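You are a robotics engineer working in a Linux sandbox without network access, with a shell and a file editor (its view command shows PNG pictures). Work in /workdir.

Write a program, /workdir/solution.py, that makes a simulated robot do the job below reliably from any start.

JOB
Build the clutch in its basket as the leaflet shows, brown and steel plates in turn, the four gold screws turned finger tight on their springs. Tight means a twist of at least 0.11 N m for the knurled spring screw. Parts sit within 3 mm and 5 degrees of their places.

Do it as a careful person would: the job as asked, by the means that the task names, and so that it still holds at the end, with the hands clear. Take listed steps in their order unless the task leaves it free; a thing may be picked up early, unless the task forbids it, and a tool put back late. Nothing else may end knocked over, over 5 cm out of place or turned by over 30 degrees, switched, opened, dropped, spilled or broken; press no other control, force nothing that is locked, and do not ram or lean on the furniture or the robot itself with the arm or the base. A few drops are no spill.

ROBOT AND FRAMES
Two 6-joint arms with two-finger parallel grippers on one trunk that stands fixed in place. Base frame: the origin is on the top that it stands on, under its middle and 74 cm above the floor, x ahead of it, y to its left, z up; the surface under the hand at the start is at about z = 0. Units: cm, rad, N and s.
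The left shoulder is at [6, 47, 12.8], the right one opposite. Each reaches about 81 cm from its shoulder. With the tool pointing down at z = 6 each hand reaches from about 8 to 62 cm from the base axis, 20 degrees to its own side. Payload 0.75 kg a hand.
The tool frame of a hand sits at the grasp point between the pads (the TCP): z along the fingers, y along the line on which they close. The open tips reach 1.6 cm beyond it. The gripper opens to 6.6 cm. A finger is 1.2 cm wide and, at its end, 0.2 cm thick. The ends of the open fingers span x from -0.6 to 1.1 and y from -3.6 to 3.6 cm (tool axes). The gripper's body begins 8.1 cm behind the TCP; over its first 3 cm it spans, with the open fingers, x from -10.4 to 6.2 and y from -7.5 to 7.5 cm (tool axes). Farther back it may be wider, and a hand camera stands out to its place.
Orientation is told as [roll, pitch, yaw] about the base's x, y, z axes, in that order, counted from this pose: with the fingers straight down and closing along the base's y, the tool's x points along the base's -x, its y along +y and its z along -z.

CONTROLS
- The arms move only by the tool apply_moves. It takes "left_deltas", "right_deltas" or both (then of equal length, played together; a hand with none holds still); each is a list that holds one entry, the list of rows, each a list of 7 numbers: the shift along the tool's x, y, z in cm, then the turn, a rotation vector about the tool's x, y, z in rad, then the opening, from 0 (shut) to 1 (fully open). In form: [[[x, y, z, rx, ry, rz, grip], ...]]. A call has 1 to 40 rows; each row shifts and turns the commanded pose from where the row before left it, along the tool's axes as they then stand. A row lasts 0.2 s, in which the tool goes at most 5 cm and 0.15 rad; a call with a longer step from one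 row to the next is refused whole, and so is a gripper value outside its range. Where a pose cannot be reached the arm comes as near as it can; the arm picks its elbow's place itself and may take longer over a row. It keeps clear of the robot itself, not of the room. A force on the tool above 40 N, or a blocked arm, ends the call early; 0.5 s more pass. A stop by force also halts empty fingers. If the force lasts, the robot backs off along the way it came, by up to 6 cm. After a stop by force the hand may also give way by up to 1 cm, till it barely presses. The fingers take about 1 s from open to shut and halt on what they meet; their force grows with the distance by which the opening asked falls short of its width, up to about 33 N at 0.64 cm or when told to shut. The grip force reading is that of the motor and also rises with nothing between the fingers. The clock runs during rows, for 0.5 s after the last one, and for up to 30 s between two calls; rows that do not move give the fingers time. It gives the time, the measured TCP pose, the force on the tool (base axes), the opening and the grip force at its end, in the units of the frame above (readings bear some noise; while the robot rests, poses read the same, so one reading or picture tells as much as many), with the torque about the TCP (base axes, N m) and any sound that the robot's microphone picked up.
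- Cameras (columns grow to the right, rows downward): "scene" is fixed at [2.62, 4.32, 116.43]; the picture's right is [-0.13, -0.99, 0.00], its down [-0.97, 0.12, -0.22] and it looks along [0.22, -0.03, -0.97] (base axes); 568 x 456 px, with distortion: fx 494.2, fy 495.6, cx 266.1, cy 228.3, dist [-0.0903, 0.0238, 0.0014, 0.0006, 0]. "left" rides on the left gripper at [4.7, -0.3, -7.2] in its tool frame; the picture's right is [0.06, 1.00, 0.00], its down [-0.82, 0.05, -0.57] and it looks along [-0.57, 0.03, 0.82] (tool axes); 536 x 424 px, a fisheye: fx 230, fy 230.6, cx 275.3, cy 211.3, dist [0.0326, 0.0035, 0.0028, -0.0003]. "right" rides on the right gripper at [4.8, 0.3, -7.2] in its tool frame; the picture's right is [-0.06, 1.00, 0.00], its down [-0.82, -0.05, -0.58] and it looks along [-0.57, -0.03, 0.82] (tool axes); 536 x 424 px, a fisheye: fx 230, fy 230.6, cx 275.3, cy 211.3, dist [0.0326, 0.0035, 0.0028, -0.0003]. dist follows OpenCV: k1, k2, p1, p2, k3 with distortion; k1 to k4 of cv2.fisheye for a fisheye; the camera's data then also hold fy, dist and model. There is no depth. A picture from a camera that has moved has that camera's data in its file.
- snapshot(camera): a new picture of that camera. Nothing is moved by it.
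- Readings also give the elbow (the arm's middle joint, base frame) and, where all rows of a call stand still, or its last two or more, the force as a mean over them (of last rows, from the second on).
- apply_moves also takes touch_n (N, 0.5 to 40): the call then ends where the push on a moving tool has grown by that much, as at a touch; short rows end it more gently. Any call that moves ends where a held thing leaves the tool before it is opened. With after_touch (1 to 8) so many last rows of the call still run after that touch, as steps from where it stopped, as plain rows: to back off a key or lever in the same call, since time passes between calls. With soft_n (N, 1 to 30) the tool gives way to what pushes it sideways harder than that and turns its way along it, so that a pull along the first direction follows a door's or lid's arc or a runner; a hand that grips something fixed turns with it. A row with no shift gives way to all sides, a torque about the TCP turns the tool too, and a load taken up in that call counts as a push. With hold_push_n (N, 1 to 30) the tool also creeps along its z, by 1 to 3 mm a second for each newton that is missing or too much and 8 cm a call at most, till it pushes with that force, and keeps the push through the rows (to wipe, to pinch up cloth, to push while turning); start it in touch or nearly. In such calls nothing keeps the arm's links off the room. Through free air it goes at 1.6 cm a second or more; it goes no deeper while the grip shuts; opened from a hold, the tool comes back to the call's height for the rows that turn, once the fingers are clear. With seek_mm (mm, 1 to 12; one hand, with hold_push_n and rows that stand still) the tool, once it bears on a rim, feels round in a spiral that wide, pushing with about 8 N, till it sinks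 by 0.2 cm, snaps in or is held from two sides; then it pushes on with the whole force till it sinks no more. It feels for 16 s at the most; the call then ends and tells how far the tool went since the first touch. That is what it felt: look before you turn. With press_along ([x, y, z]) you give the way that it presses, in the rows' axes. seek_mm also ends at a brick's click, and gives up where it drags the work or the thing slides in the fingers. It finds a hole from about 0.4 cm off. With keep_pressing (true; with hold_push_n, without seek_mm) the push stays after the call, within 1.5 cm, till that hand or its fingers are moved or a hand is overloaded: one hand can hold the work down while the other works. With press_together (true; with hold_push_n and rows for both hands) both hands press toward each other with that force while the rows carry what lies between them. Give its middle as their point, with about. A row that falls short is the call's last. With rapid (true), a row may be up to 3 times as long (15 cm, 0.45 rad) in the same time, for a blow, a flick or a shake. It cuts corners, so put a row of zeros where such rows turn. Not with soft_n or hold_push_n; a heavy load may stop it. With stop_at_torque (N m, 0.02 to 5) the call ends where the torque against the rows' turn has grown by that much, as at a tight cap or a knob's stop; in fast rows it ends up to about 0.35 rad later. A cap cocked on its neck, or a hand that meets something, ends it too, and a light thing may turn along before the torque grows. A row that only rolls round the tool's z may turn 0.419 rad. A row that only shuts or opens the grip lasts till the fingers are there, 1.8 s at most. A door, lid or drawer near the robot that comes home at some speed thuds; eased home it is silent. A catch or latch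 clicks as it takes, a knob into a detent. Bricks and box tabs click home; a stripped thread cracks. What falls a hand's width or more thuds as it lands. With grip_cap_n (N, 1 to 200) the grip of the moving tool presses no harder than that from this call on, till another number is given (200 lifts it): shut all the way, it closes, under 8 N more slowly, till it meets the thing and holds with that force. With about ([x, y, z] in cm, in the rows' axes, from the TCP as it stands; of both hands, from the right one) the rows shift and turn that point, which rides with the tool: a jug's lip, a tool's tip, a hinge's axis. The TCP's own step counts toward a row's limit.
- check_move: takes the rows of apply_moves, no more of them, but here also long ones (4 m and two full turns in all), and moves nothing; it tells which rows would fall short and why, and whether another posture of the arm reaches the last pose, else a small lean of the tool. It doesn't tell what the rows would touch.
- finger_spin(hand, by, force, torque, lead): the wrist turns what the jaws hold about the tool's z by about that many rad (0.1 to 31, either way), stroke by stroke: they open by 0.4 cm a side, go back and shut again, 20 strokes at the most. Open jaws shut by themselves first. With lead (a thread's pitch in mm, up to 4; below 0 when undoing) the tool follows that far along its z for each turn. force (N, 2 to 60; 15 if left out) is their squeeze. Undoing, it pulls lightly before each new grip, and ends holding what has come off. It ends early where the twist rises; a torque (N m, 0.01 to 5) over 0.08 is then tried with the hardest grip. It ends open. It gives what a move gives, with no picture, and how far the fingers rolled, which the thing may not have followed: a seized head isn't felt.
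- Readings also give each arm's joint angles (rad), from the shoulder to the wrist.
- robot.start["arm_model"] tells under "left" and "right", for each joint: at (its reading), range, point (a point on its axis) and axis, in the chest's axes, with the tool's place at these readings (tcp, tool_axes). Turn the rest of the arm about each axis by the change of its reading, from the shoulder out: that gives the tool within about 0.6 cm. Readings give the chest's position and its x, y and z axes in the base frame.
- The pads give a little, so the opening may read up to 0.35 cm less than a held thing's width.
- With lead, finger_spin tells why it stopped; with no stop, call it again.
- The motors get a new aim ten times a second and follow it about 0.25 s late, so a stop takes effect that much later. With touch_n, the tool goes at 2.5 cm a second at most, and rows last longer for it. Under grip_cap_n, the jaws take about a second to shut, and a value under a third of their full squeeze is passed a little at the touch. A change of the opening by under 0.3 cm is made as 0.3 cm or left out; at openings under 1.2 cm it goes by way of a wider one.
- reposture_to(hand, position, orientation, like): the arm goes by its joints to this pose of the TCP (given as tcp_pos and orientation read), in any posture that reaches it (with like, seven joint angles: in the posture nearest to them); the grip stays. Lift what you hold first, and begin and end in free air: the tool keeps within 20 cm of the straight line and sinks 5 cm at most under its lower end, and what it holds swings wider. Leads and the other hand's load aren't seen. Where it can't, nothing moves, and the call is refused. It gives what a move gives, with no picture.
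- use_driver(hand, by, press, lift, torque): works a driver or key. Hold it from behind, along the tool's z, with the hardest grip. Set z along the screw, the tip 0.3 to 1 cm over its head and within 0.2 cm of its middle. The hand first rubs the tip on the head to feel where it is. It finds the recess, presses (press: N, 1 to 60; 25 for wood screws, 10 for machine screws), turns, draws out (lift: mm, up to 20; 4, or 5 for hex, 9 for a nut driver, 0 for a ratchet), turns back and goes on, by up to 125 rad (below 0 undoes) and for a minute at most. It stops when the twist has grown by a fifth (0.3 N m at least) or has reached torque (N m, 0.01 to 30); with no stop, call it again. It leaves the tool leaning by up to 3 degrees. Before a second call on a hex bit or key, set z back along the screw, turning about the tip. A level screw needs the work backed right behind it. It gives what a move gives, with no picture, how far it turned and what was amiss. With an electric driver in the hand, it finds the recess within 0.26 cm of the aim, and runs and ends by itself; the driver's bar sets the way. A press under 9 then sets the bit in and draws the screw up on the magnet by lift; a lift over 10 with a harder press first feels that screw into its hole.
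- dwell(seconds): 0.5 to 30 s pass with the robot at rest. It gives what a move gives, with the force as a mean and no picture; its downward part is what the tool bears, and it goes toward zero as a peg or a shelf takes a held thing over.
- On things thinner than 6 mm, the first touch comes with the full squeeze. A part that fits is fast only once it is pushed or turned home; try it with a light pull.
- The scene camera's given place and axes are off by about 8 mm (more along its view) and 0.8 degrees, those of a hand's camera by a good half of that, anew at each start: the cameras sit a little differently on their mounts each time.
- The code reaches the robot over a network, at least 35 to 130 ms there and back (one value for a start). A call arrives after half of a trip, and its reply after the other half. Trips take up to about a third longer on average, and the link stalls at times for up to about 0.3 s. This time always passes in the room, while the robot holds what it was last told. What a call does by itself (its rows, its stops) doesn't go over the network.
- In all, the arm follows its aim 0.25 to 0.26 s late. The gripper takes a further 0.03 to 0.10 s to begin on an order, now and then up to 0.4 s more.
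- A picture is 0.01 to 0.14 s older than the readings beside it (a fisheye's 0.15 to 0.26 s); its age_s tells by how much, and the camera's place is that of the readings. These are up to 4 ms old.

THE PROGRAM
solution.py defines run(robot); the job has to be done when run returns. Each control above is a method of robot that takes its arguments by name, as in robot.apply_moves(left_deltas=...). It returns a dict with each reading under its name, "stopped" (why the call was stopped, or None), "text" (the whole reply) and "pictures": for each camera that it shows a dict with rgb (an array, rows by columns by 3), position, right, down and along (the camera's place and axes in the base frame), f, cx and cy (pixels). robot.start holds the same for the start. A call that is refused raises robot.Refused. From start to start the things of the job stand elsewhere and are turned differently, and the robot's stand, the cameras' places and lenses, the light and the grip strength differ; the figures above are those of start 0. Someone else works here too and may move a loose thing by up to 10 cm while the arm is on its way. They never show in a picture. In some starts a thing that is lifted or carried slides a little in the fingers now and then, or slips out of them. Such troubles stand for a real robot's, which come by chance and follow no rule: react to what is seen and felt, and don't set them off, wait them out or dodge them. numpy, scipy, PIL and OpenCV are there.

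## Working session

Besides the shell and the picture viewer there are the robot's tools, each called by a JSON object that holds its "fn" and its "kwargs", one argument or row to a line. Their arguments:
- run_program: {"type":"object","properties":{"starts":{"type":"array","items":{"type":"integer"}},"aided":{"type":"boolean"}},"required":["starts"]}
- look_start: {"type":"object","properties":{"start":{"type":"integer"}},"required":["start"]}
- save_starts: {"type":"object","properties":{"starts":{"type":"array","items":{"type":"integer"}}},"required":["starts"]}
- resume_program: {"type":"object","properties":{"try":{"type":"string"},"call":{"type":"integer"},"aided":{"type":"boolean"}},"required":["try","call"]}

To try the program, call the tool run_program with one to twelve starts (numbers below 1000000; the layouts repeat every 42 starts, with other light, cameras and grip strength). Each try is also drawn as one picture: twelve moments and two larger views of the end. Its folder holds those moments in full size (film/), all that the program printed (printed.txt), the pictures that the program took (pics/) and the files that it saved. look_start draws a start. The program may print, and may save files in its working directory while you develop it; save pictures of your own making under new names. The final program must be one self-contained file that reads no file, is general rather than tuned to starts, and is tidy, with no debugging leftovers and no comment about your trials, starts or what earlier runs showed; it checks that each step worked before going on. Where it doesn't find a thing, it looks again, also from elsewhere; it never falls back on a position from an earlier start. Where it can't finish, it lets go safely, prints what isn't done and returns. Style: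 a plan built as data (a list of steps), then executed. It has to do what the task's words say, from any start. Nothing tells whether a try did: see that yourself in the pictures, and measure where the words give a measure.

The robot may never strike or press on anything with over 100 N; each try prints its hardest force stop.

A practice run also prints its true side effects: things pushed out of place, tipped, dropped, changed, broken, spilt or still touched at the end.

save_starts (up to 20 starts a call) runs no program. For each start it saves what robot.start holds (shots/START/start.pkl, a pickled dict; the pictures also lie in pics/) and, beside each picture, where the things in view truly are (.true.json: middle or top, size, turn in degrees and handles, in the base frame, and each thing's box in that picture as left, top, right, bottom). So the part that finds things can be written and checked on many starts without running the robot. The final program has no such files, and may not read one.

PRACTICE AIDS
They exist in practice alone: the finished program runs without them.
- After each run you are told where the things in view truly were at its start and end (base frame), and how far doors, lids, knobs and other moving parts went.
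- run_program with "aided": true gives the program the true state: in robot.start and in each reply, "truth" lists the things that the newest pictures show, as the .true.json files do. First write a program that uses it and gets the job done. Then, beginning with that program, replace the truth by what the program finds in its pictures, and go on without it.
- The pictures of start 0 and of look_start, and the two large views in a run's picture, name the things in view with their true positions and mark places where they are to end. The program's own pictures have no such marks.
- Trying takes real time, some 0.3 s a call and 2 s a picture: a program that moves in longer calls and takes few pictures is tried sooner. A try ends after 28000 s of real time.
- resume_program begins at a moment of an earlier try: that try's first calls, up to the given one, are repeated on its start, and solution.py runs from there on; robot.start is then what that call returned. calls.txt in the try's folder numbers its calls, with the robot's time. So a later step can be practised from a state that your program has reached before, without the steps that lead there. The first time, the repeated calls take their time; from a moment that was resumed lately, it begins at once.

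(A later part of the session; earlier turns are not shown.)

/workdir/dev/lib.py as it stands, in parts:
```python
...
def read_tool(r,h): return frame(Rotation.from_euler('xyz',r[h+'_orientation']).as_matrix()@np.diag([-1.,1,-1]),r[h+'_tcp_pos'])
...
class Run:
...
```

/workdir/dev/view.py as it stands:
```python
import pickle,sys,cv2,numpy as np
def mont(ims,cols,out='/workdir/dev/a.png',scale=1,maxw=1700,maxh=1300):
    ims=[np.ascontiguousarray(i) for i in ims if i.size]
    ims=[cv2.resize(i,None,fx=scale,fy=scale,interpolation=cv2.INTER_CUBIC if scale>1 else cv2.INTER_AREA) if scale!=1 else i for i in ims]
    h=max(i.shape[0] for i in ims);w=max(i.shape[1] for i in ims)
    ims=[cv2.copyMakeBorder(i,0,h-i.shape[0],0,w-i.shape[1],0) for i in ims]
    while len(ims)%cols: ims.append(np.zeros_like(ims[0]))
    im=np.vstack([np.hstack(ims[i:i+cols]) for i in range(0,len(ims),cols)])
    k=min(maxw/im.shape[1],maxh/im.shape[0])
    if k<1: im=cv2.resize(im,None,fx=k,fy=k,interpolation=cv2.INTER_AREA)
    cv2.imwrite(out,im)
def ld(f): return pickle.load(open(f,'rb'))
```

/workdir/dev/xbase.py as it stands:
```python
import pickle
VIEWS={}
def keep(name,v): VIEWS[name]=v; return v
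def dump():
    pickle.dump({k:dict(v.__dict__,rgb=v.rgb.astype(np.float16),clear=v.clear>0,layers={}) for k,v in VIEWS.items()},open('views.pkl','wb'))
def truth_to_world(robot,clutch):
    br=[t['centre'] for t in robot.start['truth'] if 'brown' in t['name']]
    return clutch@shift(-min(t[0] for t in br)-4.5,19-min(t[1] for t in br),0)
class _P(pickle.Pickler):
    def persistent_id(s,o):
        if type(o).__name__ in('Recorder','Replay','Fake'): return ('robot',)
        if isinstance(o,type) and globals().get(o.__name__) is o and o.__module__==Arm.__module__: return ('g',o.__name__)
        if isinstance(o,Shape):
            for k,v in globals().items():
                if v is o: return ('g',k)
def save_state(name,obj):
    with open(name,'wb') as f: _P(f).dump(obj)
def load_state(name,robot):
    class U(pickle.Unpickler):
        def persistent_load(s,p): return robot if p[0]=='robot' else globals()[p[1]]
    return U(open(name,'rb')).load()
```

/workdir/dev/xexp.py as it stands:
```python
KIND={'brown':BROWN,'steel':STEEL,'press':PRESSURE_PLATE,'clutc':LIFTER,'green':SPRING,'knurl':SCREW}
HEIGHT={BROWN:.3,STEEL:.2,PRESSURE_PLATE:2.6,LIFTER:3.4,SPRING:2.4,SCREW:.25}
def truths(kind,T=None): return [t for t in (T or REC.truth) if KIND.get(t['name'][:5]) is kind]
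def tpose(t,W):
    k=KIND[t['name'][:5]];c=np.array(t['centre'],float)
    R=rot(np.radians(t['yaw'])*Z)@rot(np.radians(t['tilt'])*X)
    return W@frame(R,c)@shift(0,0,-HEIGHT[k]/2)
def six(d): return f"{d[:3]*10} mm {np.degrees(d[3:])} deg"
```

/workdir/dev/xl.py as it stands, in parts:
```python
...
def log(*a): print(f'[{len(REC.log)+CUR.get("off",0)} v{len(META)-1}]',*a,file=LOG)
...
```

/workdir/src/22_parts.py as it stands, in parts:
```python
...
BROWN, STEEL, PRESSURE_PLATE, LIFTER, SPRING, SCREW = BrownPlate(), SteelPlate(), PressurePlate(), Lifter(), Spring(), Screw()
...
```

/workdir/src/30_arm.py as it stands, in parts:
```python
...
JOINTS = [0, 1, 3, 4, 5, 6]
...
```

```bash
cd /workdir; awk '/===== tightening screw 2/{exit} {print}' runs/023_start0/log.txt | grep -v " hold " | sed -E 's/clutch \(.*part at/at/' | cut -c1-150 | grep -v "^\S* \S*  clutch"
```

```text
[506 v-1] ===== screw 1 t 0 cpu 1
[510 v1] locate screw [26.3 -9.7  0.9] score 0.90 truth err [0.9 0.1 1.5] tilt 180/180 yaw 61
[510 v1] route 8.3 hand_to_hand
[510 v1] PICK screw right [26.3 -9.7  0.9] slope 0.01 upper False table False open 2.2
[513 v2] spot (-0.3 -0.2 0.3 mm|-0.1 -0.1 -0.0) 0.94 n78 truth err [ 0.6 -0.1  1.1] tilt 180/180 yaw 61
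[518 v2] grasp right w 0.37 of 0.58 miss (-0.2 -0.5 0.6 mm|0.0 0.8 0.0)
[520 v3] HAND OVER at [20. 10. 24.] axis [-0.7  0.7  0. ]
[527 v5] spot (1.1 -0.7 -1.0 mm|-0.2 0.9 0.0) 0.87 n63 truth err [-0.7 -0.   1.7] tilt 90/90 yaw 45
[529 v6] spot (-0.4 0.0 -0.6 mm|0.0 0.5 0.0) 0.94 n63 truth err [-0.5 -1.7  1.6] tilt 90/90 yaw 45
[533 v6] grasp left w 1.45 of 1.62 miss (-0.9 -0.6 1.0 mm|-0.4 -0.3 -0.2)
[538 v7] INSERT left slope 0.14
[540 v8]  at (-1.5 1.6 117.4 mm|1.9 -0.4 0.3)
[545 v9]  at (0.1 0.7 107.1 mm|2.3 0.2 0.1)
[550 v10]  at (-0.9 -0.5 106.5 mm|-4.3 0.1 -0.1)
[557 v11]  at (-0.4 0.3 108.1 mm|0.3 -0.6 -0.1)
[563 v12]  at (0.3 0.4 105.5 mm|1.8 -1.0 -0.0)
[570 v13]  at (0.3 0.6 107.5 mm|-0.9 -0.2 0.1)
[577 v14]  at (0.5 0.8 106.6 mm|-0.8 0.1 0.1)
[586 v14] press (-0.5 -0.3 2.5 mm|-0.2 -0.8 0.3) t: 952.0 left_tcp_pos: [34.72, 0.85, 11.98] left_orientation: [0.017, -0.149, -1.077] left_force: [-5
[587 v15]  at (0.2 0.8 99.0 mm|0.7 0.0 -0.4)
[587 v15] lowered True
[592 v16] settled (0.0 0.2 1.2 mm|0.6 -0.6 -0.0) 0.85 0.84 n62 truth err [ 0.2 -0.   1.2] tilt 0/1 yaw -111
[592 v16] ===== tightening screw 1 t 959.1 cpu 8
[602 v17] roll 5.2 torque 0.119 w 1.43 q6 -2.64 moved [ 2.5 -1.2  1.6] 
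[606 v17] roll -5.2 torque 0.129 w 2.74 q6 2.54 moved [ 0.5 -2.  -8.8] 
[612 v18] roll 5.2 torque 0.155 w 1.43 q6 -2.63 moved [-0.9 -0.9 -0.6] 
[615 v18] roll -5.2 torque 0.131 w 2.74 q6 2.54 moved [-0.1  1.  -1.6] 
[621 v19] roll 5.2 torque 0.156 w 1.43 q6 -2.63 moved [-1.  -0.6 -1.1] 
[625 v19] roll -5.2 torque 0.149 w 2.74 q6 2.54 moved [ 0.7 -1.2  1.1] 
[631 v20] roll 5.2 torque 0.163 w 1.43 q6 -2.63 moved [ 1.1  0.4 -0.6] 
[634 v20] roll -5.2 torque 0.111 w 2.74 q6 2.55 moved [-1.1 -1.3  0.4] 
[640 v21] roll 5.2 torque 0.166 w 1.43 q6 -2.63 moved [ 0.   0.1 -0.8] 
[643 v21] roll -5.2 torque 0.121 w 2.72 q6 2.55 moved [ 2.6  0.5 -2.4] 
[649 v22] roll 5.2 torque 0.127 w 1.43 q6 -2.63 moved [-0.5 -0.2 -0.8] 
[652 v22] roll -5.2 torque 0.112 w 2.74 q6 2.55 moved [ 0.3 -0.9  0.2] 
[658 v23] roll 5.2 torque 0.144 w 1.43 q6 -2.63 moved [-0.  -0.2 -1.1] 
[661 v23] roll -5.2 torque 0.124 w 2.74 q6 2.55 moved [  0.2  -0.5 -10.3] 
[669 v24] roll 5.2 torque 0.143 w 1.43 q6 -2.63 moved [-0.5 -0.4 -0.6] 
[672 v24] roll -5.2 torque 0.131 w 2.74 q6 2.55 moved [-0.  -1.6  0.7] 
[678 v25] roll 5.2 torque 0.160 w 1.43 q6 -2.62 moved [ 2.9 -1.5 -2. ] 
[681 v25] roll -5.2 torque 0.121 w 2.72 q6 2.55 moved [-2.3 -2.  -8.8] 
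[687 v26] TROUBLE the left hand was stopped while turning: stopped in row 16 (left hand): the held thing left the tool; the commanded pose is now the 
[699 v27] roll 5.2 torque 0.168 w 1.43 q6 -2.64 moved [ 1.9 -0.9  3.8] 
[703 v27] roll -5.2 torque 0.142 w 2.74 q6 2.54 moved [ -1.8   0.1 -11.9] 
[711 v28] roll 5.2 torque 0.205 w 1.43 q6 -2.64 moved [0.4 1.  4.8] 
[715 v28] roll -5.2 torque 0.092 w 2.72 q6 2.54 moved [  0.6  -0.1 -11.6] 
[723 v29] roll 5.2 torque 0.196 w 1.43 q6 -2.64 moved [ 1.6 -1.5  2.4] 
[726 v29] roll -5.2 torque 0.112 w 2.74 q6 2.54 moved [-1.3 -0.2 -5.8] 
[732 v30] TROUBLE the left hand was stopped while turning: stopped in row 14 (left hand): the held thing left the tool; the commanded pose is now the 
[746 v31] roll 5.2 torque 0.179 w 1.45 q6 -2.63 moved [-0.7 -0.1 -2.1] 
[749 v31] roll -5.2 torque 0.102 w 2.74 q6 2.55 moved [ -0.1   0.6 -10.4] 
[756 v32] roll 5.2 torque 0.139 w 1.43 q6 -2.63 moved [ 1.8 -1.2  4.4] 
[760 v32] roll -5.2 torque 0.140 w 2.74 q6 2.55 moved [  0.2  -0.6 -11.9] 
[766 v33] TROUBLE the left hand was stopped while turning: stopped in row 6 (left hand): the held thing left the tool; the commanded pose is now the m
[776 v34] TROUBLE the left hand was stopped while turning: stopped in row 9 (left hand): the held thing left the tool; the commanded pose is now the m
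[786 v35] roll 5.2 torque 0.129 w 1.45 q6 -2.62 moved [ 0.9 -1.8  2.1] 
[789 v35] roll -5.2 torque 0.120 w 2.75 q6 2.55 moved [-2.  -0.9 -3.7] 
[795 v36] roll 5.2 torque 0.208 w 1.43 q6 -2.63 moved [ 1.3 -1.7  3. ] 
[798 v36] roll -5.2 torque 0.130 w 2.74 q6 2.55 moved [-0.9 -0.1 -3.6] 
[803 v37] roll 5.2 torque 0.250 w 1.45 q6 -2.62 moved [ 2.7 -1.3 -1.7] 
[807 v37] roll -5.2 torque 0.118 w 2.75 q6 2.54 moved [ 0.4 -2.2 -0.6] 
[808 v37] ===== screw 2 t 1319.1 cpu 10
[812 v39] locate screw [43.5  6.5  0.7] score 0.97 truth err [-0.4  0.3  0.1] tilt 180/179 yaw 86
[812 v39] route 8.3 hand_to_hand
[812 v39] PICK screw left [43.5  6.5  0.7] slope 0.01 upper False table False open 2.2
[815 v40] spot (0.2 -0.5 -0.7 mm|-0.5 0.4 0.0) 0.90 n78 truth err [-0.6 -0.2  0.8] tilt 180/179 yaw 86
[822 v40] grasp left w 0.37 of 0.58 miss (-2.0 0.7 -2.3 mm|0.1 -0.2 0.1)
[824 v41] HAND OVER at [ 20. -10.  24.] axis [-0.7 -0.7  0. ]
[830 v43] spot (2.4 0.7 1.7 mm|1.3 0.1 0.0) 0.87 n62 truth err [-1.6 -1.9  2.2] tilt 92/92 yaw 136
[832 v44] spot (0.0 -0.4 -0.8 mm|-0.1 -0.5 -0.0) 0.83 n63 truth err [-0.7 -0.6  2.2] tilt 92/92 yaw 136
[837 v44] grasp right w 1.43 of 1.62 miss (0.3 -0.1 0.5 mm|0.5 0.4 0.3)
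[842 v45] INSERT right slope 0.11
[844 v46]  at (-3.6 1.6 118.4 mm|1.5 -0.6 -0.8)
[851 v47]  at (-0.5 1.0 106.9 mm|-0.2 -0.1 0.1)
[855 v48]  at (0.4 0.5 105.8 mm|0.6 -1.8 0.1)
[862 v49]  at (-0.2 -0.3 106.7 mm|-0.9 -1.0 0.2)
[865 v49] press (-2.6 0.2 6.0 mm|0.0 -0.6 0.3) t: 1434.0 left_tcp_pos: [25.79, 49.47, 23.95] left_orientation: [-0.01, -0.024, 0.096] left_force: [1.1
[866 v50]  at (-0.7 -0.6 98.1 mm|1.7 -1.3 -0.1)
[866 v50] lowered True
[871 v51] settled (0.4 0.1 1.8 mm|-0.7 -0.2 -0.0) 0.78 0.79 n63 truth err [-0.4 -0.1  1.9] tilt 0/1 yaw -75
```

```bash
cd /workdir; awk '/===== tightening screw 2/{f=1} f' runs/023_start0/log.txt | grep -v " hold " | sed -E 's/clutch \(.*part at/at/' | cut -c1-130 | grep -v "^\S* \S*  clutch" | awk '/===== screw 4/{exit} {print}' | grep -E "roll|TROUBLE|====="
```

```text
[871 v51] ===== tightening screw 2 t 1441.7 cpu 17
[882 v52] roll 5.2 torque 0.133 w 1.43 q6 -2.64 moved [ 0.4  0.3 -0.1] 
[885 v52] roll -5.2 torque 0.132 w 2.74 q6 2.54 moved [ 0.3 -0.2  0.8] 
[890 v53] roll 5.2 torque 0.133 w 1.43 q6 -2.64 moved [-1.  -0.6 -0.6] 
[893 v53] roll -5.2 torque 0.158 w 2.74 q6 2.53 moved [ 1.1 -0.9 -6.4] 
[899 v54] roll 5.2 torque 0.156 w 1.43 q6 -2.63 moved [ 0.4  0.3 -0.3] 
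[902 v54] roll -5.2 torque 0.128 w 2.74 q6 2.54 moved [-0.2 -1.3  2. ] 
[908 v55] roll 5.2 torque 0.128 w 1.43 q6 -2.64 moved [-0.1  0.2 -0.8] 
[911 v55] roll -5.2 torque 0.128 w 2.74 q6 2.53 moved [ 0.1  0.5 -9.1] 
[919 v56] roll 5.2 torque 0.179 w 1.43 q6 -2.64 moved [-0.3 -0.  -1.4] 
[922 v56] roll -5.2 torque 0.125 w 2.74 q6 2.53 moved [ 1.  -1.1 -5.7] 
[929 v57] roll 5.2 torque 0.127 w 1.43 q6 -2.64 moved [ 0.3  0.1 -0.3] 
[932 v57] roll -5.2 torque 0.142 w 2.74 q6 2.54 moved [-1.2 -1.3  1.5] 
[938 v58] roll 5.2 torque 0.163 w 1.43 q6 -2.62 moved [-1.2 -0.5 -0.6] 
[941 v58] roll -5.2 torque 0.112 w 2.74 q6 2.55 moved [-0.2  0.5 -6.5] 
[948 v59] roll 5.2 torque 0.182 w 1.43 q6 -2.63 moved [ 0.8 -0.3 -1.3] 
[951 v59] roll -5.2 torque 0.140 w 2.74 q6 2.55 moved [-0.8 -1.1 -4.3] 
[959 v60] TROUBLE the left hand was stopped while turning: stopped in row 14 (left hand): the held thing left the tool; the comman
[970 v61] roll 5.2 torque 0.158 w 1.43 q6 -2.63 moved [ 0.8 -0.3 -1.8] 
[973 v61] roll -5.2 torque 0.141 w 2.74 q6 2.55 moved [-0.7  0.4 -5.5] 
[981 v62] TROUBLE the left hand was stopped while turning: stopped in row 7 (left hand): the held thing left the tool; the command
[992 v63] roll 5.2 torque 0.211 w 1.43 q6 -2.63 moved [ 2.3 -1.3 -0.1] 
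[996 v63] roll -5.2 torque 0.129 w 2.74 q6 2.54 moved [-0.  -4.1  4.9] 
[1001 v64] roll 5.2 torque 0.278 w 0.88 q6 -2.62 moved [-11.    7.2  -1.4] 
[1005 v64] roll -5.2 torque 0.139 w 2.18 q6 2.56 moved [ 0.8 -2.2 -3.7] 
[1006 v64] ===== screw 3 t 1669.2 cpu 19
[1083 v80] ===== tightening screw 3 t 1803.7 cpu 24
[1094 v81] TROUBLE the fingers missed tightening screw 3 in ['run', 'g', 'carry_out', 'advance', 'tighten'] 0.84 0.84 n62
[1103 v82] TROUBLE the right arm was stopped: stopped in row 5 (right hand): the force on the tool passed its limit at 40 N (the r
[1114 v83] roll 5.2 torque 0.079 w 1.45 q6 2.59 moved [ 0.2 -0.3 -0.8] 
[1117 v83] roll -5.2 torque 0.079 w 2.75 q6 -2.58 moved [-0.7  0.8 -9.2] 
[1124 v84] roll 5.2 torque 0.121 w 1.45 q6 2.60 moved [ 0.6 -0.2 -0.5] 
[1127 v84] roll -5.2 torque 0.090 w 2.75 q6 -2.58 moved [0.6 0.4 0. ] 
[1131 v85] roll 5.2 torque 0.111 w 1.43 q6 2.60 moved [-0.3 -0.3 -0.5] 
[1134 v85] roll -5.2 torque 0.130 w 2.74 q6 -2.58 moved [ 1.1 -0.3  0.1] 
[1140 v86] roll 5.2 torque 0.120 w 1.43 q6 2.59 moved [-0.4 -0.  -0.4] 
[1143 v86] roll -5.2 torque 0.060 w 2.74 q6 -2.59 moved [-0.6  0.5 -5.4] 
[1149 v87] roll 5.2 torque 0.149 w 1.43 q6 2.59 moved [-0.9  0.5 -0.4] 
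[1152 v87] roll -5.2 torque 0.131 w 2.74 q6 -2.59 moved [0.5 0.5 1. ] 
[1159 v88] roll 5.2 torque 0.122 w 1.72 q6 2.58 moved [ 1.4 -1.  -1. ] 
[1162 v88] roll -5.2 torque 0.109 w 3.03 q6 -2.60 moved [ -1.   -0.7 -10.5] 
[1168 v89] roll 5.2 torque 0.109 w 1.43 q6 2.60 moved [-0.1  0.2 -0.6] 
[1171 v89] roll -5.2 torque 0.080 w 2.74 q6 -2.59 moved [0.8 0.4 0.5] 
[1176 v90] roll 5.2 torque 0.210 w 1.43 q6 2.58 moved [-0.1  0.2 -0.3] 
[1179 v90] roll -5.2 torque 0.100 w 2.74 q6 -2.59 moved [ 1.  -1.  -4.6] 
[1187 v91] TROUBLE the right hand was stopped while turning: stopped in row 6 (right hand): the held thing left the tool; the comm
[1199 v92] roll 5.2 torque 0.230 w 1.43 q6 2.59 moved [ 0.3  2.3 -0.1] 
[1203 v92] roll -5.2 torque 0.090 w 2.74 q6 -2.59 moved [ 2.1 -0.1  1.2] 
```

```bash
cd /workdir; awk '/===== screw 4/{f=1} f' runs/023_start0/log.txt | grep -v " hold " | sed -E 's/clutch \(.*part at/at/' | cut -c1-150 | head -24; cd dev; python - <<'E'
from lib import *
R=Run('023')
for i in range(592-506,625-506):
    n,k,r=R.log[i]
    if n=='snapshot':
        t=min(truths(SCREW,r['truth']),key=lambda t:-t['centre'][2]);print(i+506,'snap',t['centre'],t['yaw'],t['tilt']);continue
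    d=np.array(k['left_deltas'][0]);print(i+506,len(d),'sum',np.round(d[:,:6].sum(0),2),'g%.2f'%d[-1,6],'->',r['left_tcp_pos'],np.round(np.array(r['left_joint angles'])[JOINTS],3),'F',r['left_force'],'T',r['left_torque'][2])
E
```

```text
[1204 v92] ===== screw 4 t 2005.2 cpu 26
[1208 v94] locate screw [ 26.4 -42.8   0.9] score 0.95 truth err [ 3.2 -0.9  1.7] tilt 180/180 yaw 59
[1208 v94] route 8.6 hand_to_hand
[1208 v94] PICK screw right [ 26.4 -42.8   0.9] slope 0.01 upper False table False open 2.2
[1211 v95] spot (-0.1 -0.5 -0.5 mm|0.0 0.2 0.0) 0.95 n77 truth err [ 3.3 -1.4  2.2] tilt 180/180 yaw 59
[1217 v95] grasp right w 0.37 of 0.58 miss (0.1 -0.4 -0.0 mm|0.2 0.4 0.3)
[1219 v96] HAND OVER at [20. 10. 24.] axis [-0.7  0.7  0. ]
[1226 v98] spot (0.3 -0.2 -2.1 mm|-0.8 -0.8 0.0) 0.87 n67 truth err [ 0.1 -0.8  0.6] tilt 90/89 yaw 47
[1228 v99] spot (-0.3 0.3 0.7 mm|0.0 -0.1 0.0) 0.85 n67 truth err [-0.2 -0.1  1.9] tilt 90/89 yaw 47
[1233 v99] grasp left w 1.45 of 1.62 miss (0.4 0.1 -0.3 mm|0.0 -0.1 -0.0)
[1238 v100] INSERT left slope 0.32
[1240 v101]  at (7.3 4.4 113.6 mm|1.3 -1.6 1.6)
[1247 v102]  at (0.2 1.3 105.5 mm|0.4 0.2 -0.2)
[1254 v103]  at (-0.4 1.3 105.8 mm|0.4 1.1 0.0)
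[1258 v104]  at (0.4 0.5 106.0 mm|-0.4 0.9 -0.3)
[1261 v104] press (2.0 0.9 2.7 mm|-0.5 -1.9 -0.1) t: 2110.2 left_tcp_pos: [34.44, -2.45, 12.29] left_orientation: [-0.009, -0.38, -1.065] left_force: 
[1262 v105]  at (0.2 -2.2 98.6 mm|-2.3 0.2 0.1)
[1262 v105] lowered False
[1264 v106]  at (-0.0 0.1 109.3 mm|0.4 0.6 -0.2)
[1271 v107]  at (0.6 -1.3 106.8 mm|1.0 0.6 -0.1)
[1278 v108]  at (1.1 0.9 106.3 mm|0.3 -1.2 0.4)
[1281 v109]  at (-0.0 0.2 107.1 mm|0.4 -1.1 0.4)
[1284 v109] press (0.5 -0.3 1.2 mm|-0.4 -2.6 -0.0) t: 2151.5 left_tcp_pos: [34.36, -2.49, 12.27] left_orientation: [0.007, -0.405, -1.063] left_force:
[1285 v110]  at (0.3 -2.0 98.7 mm|-1.9 -0.5 0.4)
592 1 sum [0. 0. 0. 0. 0. 0.] g0.42 -> [34.84, 0.88, 17.04] [ 1.018  0.588  0.904 -0.012  1.506 -0.056] F [-6.3, 10.0, -3.5] T -0.07
593 26 sum [ 0.21  1.09  3.86 -0.07  0.04 -2.62] g0.42 -> [34.51, 1.58, 13.26] [ 1.012  0.649  0.918 -0.005  1.536  2.552] F [-3.8, 5.7, 0.1] T -0.12
594 snap [34.9, 1.9, 10.0] -111.0 0
595 5 sum [-0.08  0.04  1.53 -0.   -0.   -0.  ] g0.42 -> [34.46, 1.59, 11.79] [ 1.012  0.651  0.963 -0.005  1.491  2.559] F [1.9, -3.9, 4.4] T -0.15
596 5 sum [ 0.3  -0.12 -1.34  0.02  0.03  0.01] g0.42 -> [34.56, 1.59, 11.82] [ 1.012  0.649  0.963 -0.009  1.487  2.559] F [0.6, -0.9, -3.4] T 0.02
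597 3 sum [ 0.08  0.04 -0.04 -0.    0.01  0.  ] g0.42 -> [34.53, 1.46, 11.85] [ 1.012  0.649  0.963 -0.003  1.484  2.559] F [1.2, -4.5, -1.8] T 0.07
598 3 sum [ 0.04 -0.14 -0.26  0.01  0.    0.  ] g0.42 -> [34.64, 1.42, 11.95] [ 1.012  0.649  0.962 -0.007  1.482  2.553] F [-1.4, 0.2, -3.8] T 0.15
599 1 sum [0. 0. 0. 0. 0. 0.] g0.00 -> [34.6, 1.43, 11.98] [ 1.014  0.649  0.962 -0.01   1.484  2.553] F [0.6, 0.2, -0.7] T -0.01
600 2 sum [0. 0. 0. 0. 0. 0.] g0.00 -> [34.61, 1.43, 12.04] [ 1.014  0.648  0.962 -0.01   1.484  2.553] F [-0.5, -0.3, 0.2] T 0.05
601 16 sum [0.  0.  0.  0.  0.  5.2] g0.00 -> [34.58, 1.17, 12.21] [ 1.016  0.646  0.96  -0.009  1.475 -2.635] F [10.5, -16.4, 2.7] T 0.12
602 1 sum [0. 0. 0. 0. 0. 0.] g0.41 -> [34.59, 1.27, 12.22] [ 1.016  0.646  0.96  -0.012  1.477 -2.637] F [4.5, -6.3, -1.3] T 0.15
603 2 sum [0. 0. 0. 0. 0. 0.] g0.41 -> [34.58, 1.29, 12.24] [ 1.016  0.644  0.96  -0.012  1.478 -2.637] F [1.6, -3.8, -2.6] T 0.13
604 4 sum [-0.12 -0.04  0.93  0.   -0.02 -0.  ] g0.41 -> [34.41, 1.34, 12.13] [ 1.016  0.644  0.963 -0.005  1.482 -2.637] F [-2.7, 3.9, 0.2] T -0.05
605 16 sum [ 0.   0.   0.   0.   0.  -5.2] g0.41 -> [34.75, 1.28, 11.24] [1.009 0.668 0.953 0.002 1.48  2.538] F [10.4, -15.9, 1.6] T -0.13
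606 snap [34.9, 1.9, 10.0] -47.0 0
607 3 sum [-0.02  0.07 -0.67 -0.    0.01 -0.  ] g0.41 -> [34.69, 1.38, 11.86] [1.009 0.654 0.953 0.002 1.487 2.55 ] F [8.3, -12.8, 0.4] T -0.16
608 3 sum [-0.09  0.06 -0.04 -0.   -0.   -0.  ] g0.41 -> [34.59, 1.56, 11.89] [1.009 0.654 0.955 0.002 1.496 2.552] F [5.0, -6.3, -1.9] T -0.13
609 1 sum [0. 0. 0. 0. 0. 0.] g0.00 -> [34.61, 1.56, 11.9] [1.009 0.654 0.955 0.002 1.496 2.552] F [3.3, -6.5, -0.1] T 0.03
610 2 sum [0. 0. 0. 0. 0. 0.] g0.00 -> [34.61, 1.56, 11.93] [1.009 0.654 0.955 0.002 1.496 2.552] F [3.8, -5.9, -0.2] T 0.03
611 16 sum [0.  0.  0.  0.  0.  5.2] g0.00 -> [34.25, 1.32, 11.88] [ 1.016  0.653  0.958  0.002  1.491 -2.632] F [9.3, -17.7, 1.1] T 0.15
612 1 sum [0. 0. 0. 0. 0. 0.] g0.41 -> [34.22, 1.37, 12.13] [ 1.016  0.651  0.951  0.002  1.503 -2.632] F [3.4, -6.7, -1.1] T 0.05
613 2 sum [0. 0. 0. 0. 0. 0.] g0.41 -> [34.22, 1.37, 12.14] [ 1.016  0.651  0.951  0.002  1.503 -2.632] F [2.9, -6.9, -0.4] T 0.06
614 16 sum [ 0.   0.   0.   0.   0.  -5.2] g0.41 -> [34.49, 1.63, 11.97] [1.009 0.651 0.956 0.007 1.499 2.545] F [1.2, -0.8, -2.3] T -0.13
615 snap [34.9, 1.9, 9.9] 17.0 0
616 4 sum [-0.05 -0.03  1.12 -0.01 -0.01 -0.  ] g0.41 -> [34.54, 1.56, 11.95] [1.009 0.651 0.956 0.005 1.494 2.548] F [0.1, 0.2, 2.0] T -0.13
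617 3 sum [ 0.02 -0.04  0.2   0.   -0.   -0.  ] g0.41 -> [34.61, 1.5, 11.92] [1.007 0.653 0.958 0.005 1.489 2.548] F [-1.5, 3.3, 2.2] T -0.1
618 1 sum [0. 0. 0. 0. 0. 0.] g0.00 -> [34.62, 1.53, 11.76] [1.007 0.658 0.955 0.005 1.496 2.552] F [6.6, -10.0, 8.6] T -0.15
619 2 sum [0. 0. 0. 0. 0. 0.] g0.00 -> [34.62, 1.53, 11.76] [1.007 0.656 0.955 0.005 1.494 2.552] F [6.8, -9.2, 7.2] T -0.12
620 16 sum [0.  0.  0.  0.  0.  5.2] g0.00 -> [34.25, 1.3, 11.65] [ 1.016  0.66   0.951  0.002  1.497 -2.63 ] F [3.9, -8.3, 6.1] T 0.15
621 1 sum [0. 0. 0. 0. 0. 0.] g0.41 -> [34.24, 1.13, 11.5] [ 1.018  0.66   0.958  0.005  1.484 -2.63 ] F [4.4, -8.7, 3.1] T 0.08
622 2 sum [0. 0. 0. 0. 0. 0.] g0.41 -> [34.24, 1.14, 11.49] [ 1.018  0.66   0.958  0.005  1.484 -2.63 ] F [4.1, -7.8, 2.8] T 0.12
623 4 sum [ 0.1   0.04 -0.98 -0.    0.02  0.  ] g0.41 -> [34.39, 1.33, 11.51] [ 1.016  0.658  0.958 -0.005  1.487 -2.635] F [7.2, -10.9, -0.6] T 0.16
624 16 sum [ 0.   0.   0.   0.   0.  -5.2] g0.41 -> [34.74, 1.37, 11.62] [ 1.009  0.665  0.946 -0.002  1.492  2.545] F [7.3, -12.2, 0.9] T -0.15
```

```bash
cd /workdir/dev; python - <<'E'
from lib import *
R=Run('023')
last=None
for i,(n,k,r) in enumerate(R.log):
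    if n=='snapshot':
        T=[t for t in truths(SCREW,r['truth']) if t['centre'][2]>9]
        if last is not None and T: print('      ',[(t['centre'][2],t['yaw']) for t in T]);last=None
    if 'about' in k:
        s='left' if 'left_deltas' in k else 'right';d=np.array(k[s+'_deltas'][0]);z=read_tool(r,s)[:3,2];sg=-np.sign(d[0,5])
        nxt=[sg*np.array(R.log[j][2][s+'_torque'])@z for j in range(i,i+3)]
        print(i+506,s[0],'grip' if d[0,5]>0 else 'free',np.round(nxt,2),'STOP' if r['stopped'] else '',end=' | ');last=i
E
```

```text
601 l grip [0.11 0.16 0.14]  | Traceback (most recent call last):
  File "<stdin>", line 10, in <module>
KeyError: 'left_torque'
```

```bash
cd /workdir/dev; python - <<'E'
from lib import *
R=Run('023')
last=None
for i,(n,k,r) in enumerate(R.log):
    if n=='snapshot':
        T=[t for t in truths(SCREW,r['truth']) if t['centre'][2]>9]
        if last is not None: print([(t['centre'][2],t['yaw']) for t in T if np.hypot(*(np.array(t['centre'][:2])-p[:2]))<2]);last=None
    if 'about' in k:
        s='left' if 'left_deltas' in k else 'right';d=np.array(k[s+'_deltas'][0]);z=read_tool(r,s)[:3,2];sg=-np.sign(d[0,5]);p=np.array(r[s+'_tcp_pos'])
        nxt=[sg*np.array(R.log[j][2][s+'_torque'])@z for j in range(i,i+(3 if d[0,5]>0 else 1))]
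        print(i+506,s[0],'grip' if d[0,5]>0 else 'free',np.round(nxt,2),'STOP' if r['stopped'] else '',end=' | ');last=i
E
```

```text
601 l grip [0.11 0.16 0.14]  | 605 l free [0.13]  | [(10.0, -47.0)]
611 l grip [0.14 0.05 0.06]  | 614 l free [0.13]  | [(9.9, 17.0)]
620 l grip [0.14 0.08 0.12]  | 624 l free [0.15]  | [(9.8, 79.0)]
630 l grip [0.16 0.13 0.14]  | 633 l free [0.11]  | [(9.8, 139.0)]
639 l grip [0.15 0.11 0.12]  | 642 l free [0.12]  | [(9.7, -160.0)]
648 l grip [0.11 0.03 0.05]  | 651 l free [0.11]  | [(9.6, -100.0)]
657 l grip [0.14 0.06 0.12]  | 660 l free [0.12]  | [(9.5, -42.0)]
668 l grip [0.13 0.02 0.05]  | 671 l free [0.13]  | [(9.4, 19.0)]
677 l grip [0.16 0.08 0.08]  | 680 l free [0.12]  | [(9.4, -19.0)]
686 l grip [-0.04 -0.07 -0.07] STOP | [(9.4, -19.0)]
698 l grip [0.16 0.05 0.11]  | 702 l free [0.14]  | [(9.4, -20.0)]
710 l grip [0.2  0.12 0.12]  | 714 l free [0.09]  | [(9.4, -20.0)]
722 l grip [0.19 0.14 0.13]  | 725 l free [0.11]  | [(9.4, -21.0)]
731 l grip [-0.17 -0.1  -0.11] STOP | []
745 l grip [0.18 0.08 0.09]  | 748 l free [0.1]  | [(9.4, -22.0)]
755 l grip [0.13 0.08 0.08]  | 759 l free [0.14]  | [(9.4, -22.0)]
765 l grip [-0.04 -0.06 -0.03] STOP | [(9.4, -22.0)]
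775 l grip [-0.13 -0.16 -0.14] STOP | []
785 l grip [0.13 0.12 0.12]  | 788 l free [0.12]  | [(9.4, -23.0)]
794 l grip [0.2  0.11 0.1 ]  | 797 l free [0.13]  | [(9.4, -23.0)]
802 l grip [0.26 0.12 0.11]  | 806 l free [0.12]  | [(9.4, -24.0)]
881 l grip [0.13 0.02 0.02]  | 884 l free [0.13]  | [(9.9, -15.0)]
889 l grip [0.12 0.07 0.06]  | 892 l free [0.16]  | [(9.8, 45.0)]
898 l grip [0.14 0.17 0.15]  | 901 l free [0.13]  | [(9.8, 105.0)]
907 l grip [ 0.11  0.04 -0.  ]  | 910 l free [0.13]  | [(9.7, 165.0)]
918 l grip [0.17 0.07 0.07]  | 921 l free [0.13]  | [(9.6, -135.0)]
928 l grip [0.12 0.12 0.12]  | 931 l free [0.14]  | [(9.5, -75.0)]
937 l grip [0.16 0.1  0.16]  | 940 l free [0.11]  | [(9.4, -13.0)]
947 l grip [0.17 0.12 0.14]  | 950 l free [0.14]  | [(9.4, -48.0)]
958 l grip [-0.03  0.03  0.05] STOP | []
969 l grip [0.15 0.12 0.13]  | 972 l free [0.14]  | [(9.4, -49.0)]
980 l grip [-0.03 -0.03 -0.01] STOP | []
991 l grip [0.21 0.09 0.03]  | 995 l free [0.13]  | [(9.4, -50.0)]
1000 l grip [0.27 0.15 0.12]  | 1004 l free [0.14]  | [(9.4, -51.0)]
1113 r grip [ 0.08 -0.   -0.  ]  | 1116 r free [0.08]  | [(9.9, -33.0)]
1123 r grip [0.12 0.08 0.07]  | 1126 r free [0.09]  | [(9.8, 31.0)]
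1130 r grip [0.11 0.12 0.08]  | 1133 r free [0.13]  | [(9.8, 103.0)]
1139 r grip [ 0.12 -0.   -0.02]  | 1142 r free [0.06]  | [(9.7, 165.0)]
1148 r grip [0.15 0.06 0.07]  | 1151 r free [0.13]  | [(9.6, -134.0)]
1158 r grip [ 0.12 -0.03 -0.02]  | 1161 r free [0.11]  | [(9.5, -72.0)]
1167 r grip [ 0.11  0.03 -0.  ]  | 1170 r free [0.08]  | [(9.4, -13.0)]
1175 r grip [ 0.21 -0.02 -0.02]  | 1178 r free [0.1]  | [(9.4, -73.0)]
1186 r grip [-0.11 -0.12  0.08] STOP | [(9.4, -73.0)]
1198 r grip [ 0.23 -0.02 -0.01]  | 1202 r free [0.09]  | [(9.4, -74.0)]
```

```bash
cd /workdir; cat dev/x7.py; cat runs/017_start0/printed.txt | cut -c1-220 | head -70
```

```text
def run(robot):
    try: body(robot)
    finally: dump()
def roll(a,by,step=.4,pause=0,**kw):
    n=int(np.ceil(abs(by)/step));q=a.angles[5];st=a.send([np.r_[0,0,0,0,0,by/n]]*n+[np.zeros(6)]*pause,**kw)
    a.aim=a.aim+np.r_[0,0,0,0,0,by]
    if st: a.aim=a.angles+a.sag
    return round(float(np.degrees(a.angles[5]-q))),(st or '')[27:60]
def body(robot):
    arms,clutch,W,T0=load_state('/workdir/runs/015_start0/s120.pkl',robot);a=arms['right'];post=POSTS[3]
    def tq(): return float(a.reply['right_torque'][2])
    def yaw():
        a.look();return max(truths(SCREW),key=lambda t:t['centre'][2])['yaw']
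    a.note(robot.dwell(seconds=.5));z=9.28;c=fitclutch(a.look(),clutch).pose
    def grip(cap,h=.35,x=.32):
        a.set_opening(2.8,grip_cap_n=200);a.send([np.zeros(6)]);roll(a,-.5-a.angles[5])
        ax=turn_onto(a.tool[:3,2],-c[:3,2])@a.tool[:3,:3]
        goal=frame(ax,carry(c,(*post,z+h)))@shift(-x,0,-TIP[2]);a.move(goal,.1,8,.7);close(a,cap)
    a.set_opening(2.8)
    for lim in(.02,.04,.06,.1): print('free',lim,roll(a,.6,.15,stop_at_torque=lim),roll(a,-.6,.15,stop_at_torque=lim))
    for cap,step,h,lim in[(8,.1,.35,5),(16,.1,.35,5),(200,.1,.35,5),(200,.4,.35,5),(200,.03,.35,5),(200,.1,-.2,5),(200,.1,.35,.06),(200,.1,.35,.1),(200,.1,.35,.14),(200,.1,.35,.18),(200,.1,.35,.24)]:
        grip(cap,h);y0=yaw();w=a.opening;t0=a.tool;r=roll(a,1.15,step,stop_at_torque=lim);T=tq();y1=yaw()
        d=difference(a.tool@shift(.32,0,1.2),t0@shift(.32,0,1.2))[:3]*10;w1=a.opening
        grip(200,-.2);roll(a,-np.radians(20-y1)-.05,.1)
        print(cap,step,h,lim,'yaw',y0,y1,'rolled',r,'tq',T,'w',w,w1,'slid',d)
free 0.02 (34, '') (-34, '')
free 0.04 (34, '') (-34, '')
free 0.06 (34, '') (-33, '')
free 0.1 (33, '') (-34, '')
8 0.1 0.35 5 yaw 13.0 -7.0 rolled (66, '') tq 0.11 w 1.5 1.51 slid [ 1.78 -0.1   0.09]
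16 0.1 0.35 5 yaw 23.0 -13.0 rolled (65, '') tq 0.17 w 1.5 1.5 slid [ 0.85  0.53 -0.02]
200 0.1 0.35 5 yaw 18.0 -23.0 rolled (65, '') tq 0.28 w 1.45 1.43 slid [ 2.72  0.01 -0.06]
200 0.4 0.35 5 yaw 22.0 -23.0 rolled (65, '') tq 0.26 w 1.45 1.43 slid [ 0.21  0.09 -0.01]
200 0.03 0.35 5 yaw 22.0 -24.0 rolled (65, '') tq 0.27 w 1.45 1.43 slid [-0.09  0.04  0.06]
200 0.1 -0.2 5 yaw 22.0 -34.0 rolled (65, '') tq 0.3 w 1.73 1.75 slid [-0.22  1.72 -0.71]
200 0.1 0.35 0.06 yaw 13.0 -29.0 rolled (41, 'd): the torque grew by the amount') tq -0.16 w 1.43 1.43 slid [-0.26 -0.22 -0.61]
200 0.1 0.35 0.1 yaw 22.0 -23.0 rolled (65, '') tq 0.26 w 1.45 1.43 slid [2.2  0.57 0.91]
200 0.1 0.35 0.14 yaw 23.0 -24.0 rolled (65, '') tq 0.27 w 1.45 1.43 slid [0.47 1.36 0.47]
200 0.1 0.35 0.18 yaw 23.0 -23.0 rolled (65, '') tq 0.27 w 1.45 1.43 slid [-0.67 -0.08 -0.73]
200 0.1 0.35 0.24 yaw 22.0 -24.0 rolled (65, '') tq 0.27 w 1.45 1.43 slid [-0.33  1.3  -0.55]
calls 268 pics 23 cpu 2
```

```bash
cd /workdir; awk '/===== screw 3/{f=1} /===== screw 4/{exit} f' runs/023_start0/log.txt | grep -v " hold " | sed -E 's/clutch \(.*part at/at/' | cut -c1-150 | head -32 | tail -22; cd dev; python - <<'E'
from lib import *
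R=Run('023')
for i in range(1080-506,1106-506):
    n,k,r=R.log[i]
    if n=='snapshot':
        print(i+506,'snap',[(t['centre'],t['tilt']) for t in truths(SCREW,r['truth'])]);continue
    s='left' if 'left_deltas' in k else 'right'
    d=np.array(k[s+'_deltas'][0]);print(i+506,s[0],len(d),'sum',np.round(d[:,:6].sum(0),2),'g%.2f'%d[-1,6],'->',r[s+'_tcp_pos'],np.round(np.array(r[s+'_joint angles'])[JOINTS],3),'F',r[s+'_force'],r[s+'_grip_width'])
E
awk '/===== screw 4/{f=1} f' ../runs/023_start0/log.txt | sed -E 's/clutch \(.*part at/at/' | cut -c1-170 | sed -n 36,52p
```

```text
[1042 v72] INSERT left slope 0.13
[1044 v73]  at (-4.8 3.0 125.3 mm|4.0 -0.2 0.3)
[1051 v74]  at (0.7 -1.2 105.9 mm|0.7 0.3 -0.1)
[1056 v75]  at (0.3 -0.5 106.8 mm|-1.1 0.1 0.3)
[1063 v76]  at (-0.8 2.1 107.5 mm|0.3 0.8 -0.0)
[1070 v77]  at (-0.6 -0.4 106.3 mm|-0.4 0.6 -0.1)
[1074 v78]  at (0.3 0.0 105.4 mm|0.1 0.1 0.3)
[1077 v78] press (1.6 0.1 5.0 mm|0.4 -2.0 -0.2) t: 1796.7 left_tcp_pos: [30.57, -2.54, 11.95] left_orientation: [0.021, -0.147, -1.075] left_force: [5
[1078 v79]  at (-0.2 0.5 98.9 mm|-1.2 0.1 0.5)
[1078 v79] lowered True
[1083 v80]  clutch (-0.3 -0.1 -0.1 mm|0.1 0.2 0.0) 0.95 n177
[1083 v80] settled (0.1 0.2 1.1 mm|1.1 -0.4 -0.0) 0.84 0.84 n62 truth err [-0.1 -0.2  1.1] tilt 0/1 yaw -135
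[1083 v80] ===== tightening screw 3 t 1803.7 cpu 24
[1087 v81]  clutch (-0.5 -0.4 -0.4 mm|0.0 0.1 -0.0) 0.86 n179
[1094 v81] TROUBLE the fingers missed tightening screw 3 in ['run', 'g', 'carry_out', 'advance', 'tighten'] 0.84 0.84 n62
[1100 v82]  clutch (-0.5 -0.3 -0.5 mm|-0.2 0.2 0.1) 0.87 n143
[1103 v82] TROUBLE the right arm was stopped: stopped in row 5 (right hand): the force on the tool passed its limit at 40 N (the readings are from aft
[1109 v83]  clutch (-0.5 -0.4 -0.6 mm|-0.1 0.1 0.1) 0.91 n176
[1114 v83] roll 5.2 torque 0.079 w 1.45 q6 2.59 moved [ 0.2 -0.3 -0.8] 
[1117 v83] roll -5.2 torque 0.079 w 2.75 q6 -2.58 moved [-0.7  0.8 -9.2] 
[1118 v84]  clutch (-0.6 -0.4 -0.6 mm|-0.0 0.2 0.1) 0.88 n138
[1124 v84] roll 5.2 torque 0.121 w 1.45 q6 2.60 moved [ 0.6 -0.2 -0.5] 
1080 l 12 sum [-0.98  0.08 -4.56 -0.   -0.    0.  ] g0.32 -> [30.61, -2.6, 16.9] [ 1.121  0.63   0.836 -0.028  1.522  0.049] F [-8.5, 15.3, -4.9] 2.12
1081 l 1 sum [0. 0. 0. 0. 0. 0.] g1.00 -> [30.68, -2.79, 16.86] [ 1.121  0.639  0.822 -0.026  1.525  0.045] F [3.0, -8.0, 3.9] 6.6
1082 snap [([31.1, 1.9, 9.4], 0), ([31.1, -1.9, 10.0], 0), ([27.2, -42.6, 1.2], 180), ([34.9, 1.9, 9.4], 0)]
1083 l 22 sum [ 34.95  46.61 -10.23  -0.12   0.14  -1.15] g1.00 -> [26.47, 49.44, 24.3] [-0.117 -0.529  2.014 -0.002  1.62  -0.04 ] F [5.5, -1.2, 4.0] 6.6
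1084 r 1 sum [0. 0. 0. 0. 0. 0.] g0.42 -> [24.73, -48.17, 23.37] [-0.089 -0.571  2.072  0.024  1.639 -0.033] F [-0.5, -0.1, 0.0] 2.79
1085 r 32 sum [-39.91 -20.32  10.58  -0.02  -0.    -3.71] g0.42 -> [32.11, -2.53, 13.34] [ 1.035  0.599  1.004  0.014  1.552 -2.609] F [-7.5, -12.9, -2.9] 2.79
1086 snap [([31.1, 1.9, 9.4], 0), ([31.1, -1.9, 10.0], 0), ([27.2, -42.6, 1.2], 180), ([34.9, 1.9, 9.4], 0)]
1087 r 7 sum [-1.34 -0.6   1.32  0.    0.   -0.01] g0.42 -> [31.98, -2.64, 12.74] [ 1.038  0.567  1.077  0.007  1.48  -2.604] F [8.2, 10.2, 8.6] 2.75
1088 r 7 sum [-0.82 -0.77  1.52 -0.01 -0.03 -0.01] g0.42 -> [31.93, -2.63, 12.71] [ 1.04   0.564  1.084  0.005  1.473 -2.599] F [8.7, 5.8, 18.3] 2.74
1089 r 5 sum [-0.78 -0.74  0.95 -0.01 -0.03 -0.02] g0.42 -> [31.74, -2.63, 12.7] [ 1.042  0.562  1.086  0.005  1.477 -2.595] F [1.9, -11.8, 17.3] 2.72
1090 r 5 sum [-0.4  -0.33  0.93 -0.01 -0.02 -0.01] g0.42 -> [31.73, -2.62, 12.68] [ 1.042  0.562  1.086  0.005  1.475 -2.599] F [9.8, -1.2, 28.6] 2.69
1091 r 1 sum [0. 0. 0. 0. 0. 0.] g0.00 -> [31.29, -2.38, 12.72] [ 1.052  0.562  1.087  0.007  1.475 -2.599] F [7.9, -4.3, 27.1] 0.0
1092 r 2 sum [0. 0. 0. 0. 0. 0.] g0.00 -> [31.29, -2.37, 12.71] [ 1.052  0.562  1.087  0.007  1.475 -2.599] F [5.4, -3.9, 27.3] 0.0
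1093 r 1 sum [0. 0. 0. 0. 0. 0.] g0.42 -> [29.93, -1.55, 12.73] [ 1.082  0.564  1.084  0.012  1.475 -2.601] F [0.0, -6.8, 23.7] 2.79
1094 r 3 sum [0. 0. 0. 0. 0. 0.] g0.42 -> [29.93, -1.55, 12.73] [ 1.082  0.564  1.084  0.012  1.475 -2.601] F [0.5, -6.3, 24.7] 2.79
1095 r 11 sum [-0.58 -2.04 -4.59  0.01  0.02 -0.04] g0.42 -> [26.67, -0.51, 13.44] [ 1.138  0.611  0.981  0.037  1.609 -2.606] F [-6.2, -15.2, -3.6] 2.81
1096 l 3 sum [0. 0. 0. 0. 0. 0.] g1.00 -> [26.32, 49.48, 24.19] [-0.12  -0.532  2.021 -0.002  1.621 -0.042] F [2.2, -1.3, 1.1] 6.6
1097 r 1 sum [0. 0. 0. 0. 0. 0.] g0.42 -> [26.68, -0.49, 13.45] [ 1.138  0.611  0.981  0.037  1.609 -2.606] F [-5.8, -12.2, -3.1] 2.81
1098 r 7 sum [ 2.24  3.95  0.63 -0.    0.04  0.09] g0.42 -> [28.91, -1.6, 12.25] [ 1.093  0.6    1.038  0.03   1.55  -2.601] F [1.2, 14.0, 5.5] 2.75
1099 snap [([31.1, 1.9, 9.4], 0), ([31.1, -1.9, 10.0], 0), ([27.2, -42.6, 1.2], 180), ([34.9, 1.9, 9.4], 0)]
1100 r 7 sum [0.81 0.74 1.13 0.01 0.02 0.02] g0.42 -> [28.9, -1.59, 12.24] [ 1.093  0.579  1.073  0.031  1.511 -2.592] F [-7.8, 1.1, 13.5] 2.81
1101 r 8 sum [ 1.42  1.57  1.05 -0.01  0.01  0.02] g0.42 -> [28.9, -1.58, 12.24] [ 1.093  0.574  1.082  0.031  1.501 -2.59 ] F [-18.6, -5.3, 22.3] 2.81
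1102 r 8 sum [ 1.68  1.46 -0.03 -0.    0.03  0.02] g0.42 -> [28.88, -1.6, 12.23] [ 1.093  0.574  1.084  0.031  1.501 -2.59 ] F [0.5, 0.6, -0.6] 2.81
1103 r 3 sum [0. 0. 0. 0. 0. 0.] g0.42 -> [28.88, -1.6, 12.23] [ 1.093  0.572  1.084  0.031  1.501 -2.59 ] F [0.3, 0.9, -0.8] 2.81
1104 r 11 sum [ 3.58  3.97 -4.05 -0.01  0.07  0.08] g0.42 -> [33.94, -3.51, 16.41] [ 1.004  0.562  0.965 -0.012  1.58  -2.594] F [-6.5, -9.8, -3.1] 2.81
1105 l 3 sum [0. 0. 0. 0. 0. 0.] g1.00 -> [26.29, 49.48, 24.19] [-0.12  -0.532  2.021 -0.002  1.621 -0.042] F [0.1, 0.7, 0.5] 6.6
[1285 v110] hold (0.6 0.0 -0.7 mm|-0.8 0.4 0.2) w 1.43 [9] max 0.76 n61 truth err [ 0.9 -1.7 -0.3] tilt 0/2 yaw 136
[1285 v110]  at (0.3 -2.0 98.7 mm|-1.9 -0.5 0.4)
[1285 v110] lowered True
[1288 v110] TROUBLE the left arm fell short of its aim in ['g', 'insert', 'rise', 'move', 'follow'] [9] max 0.76 n61
[1338 v134] loose [] fixtures ['Leaflet', 'Rest', 'Rest', 'Rest', 'Rest', 'Rest', 'Rack']
[1338 v134] TROUBLE no screw is to be seen in ['run', 'g', 'carry_out', 'advance', 'fetch'] [9] max 0.76 n61
[1388 v158] loose [] fixtures ['Leaflet', 'Rest', 'Rest', 'Rest', 'Rest', 'Rest', 'Rack']
[1388 v158] TROUBLE no screw is to be seen in ['run', 'g', 'carry_out', 'advance', 'fetch'] [9] max 0.76 n61
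[1438 v182] loose [] fixtures ['Leaflet', 'Rest', 'Rest', 'Rest', 'Rest', 'Rest', 'Rack']
[1438 v182] TROUBLE no screw is to be seen in ['run', 'g', 'carry_out', 'advance', 'fetch'] [9] max 0.76 n61
[1488 v206] loose [] fixtures ['Leaflet', 'Rest', 'Rest', 'Rest', 'Rest', 'Rest', 'Rack']
[1488 v206] TROUBLE no screw is to be seen in ['run', 'g', 'carry_out', 'advance', 'fetch'] [9] max 0.76 n61
[1538 v230] loose [] fixtures ['Leaflet', 'Rest', 'Rest', 'Rest', 'Rest', 'Rest', 'Rack']
[1538 v230] TROUBLE no screw is to be seen in ['run', 'g', 'carry_out', 'advance', 'fetch'] [9] max 0.76 n61
[1588 v254] loose [] fixtures ['Leaflet', 'Rest', 'Rest', 'Rest', 'Rest', 'Rest', 'Rack']
[1588 v254] TROUBLE no screw is to be seen in ['run', 'g', 'carry_out', 'advance', 'fetch'] [9] max 0.76 n61
[1638 v278] loose [] fixtures ['Leaflet', 'Rest', 'Rest', 'Rest', 'Rest', 'Rest', 'Rack']
```

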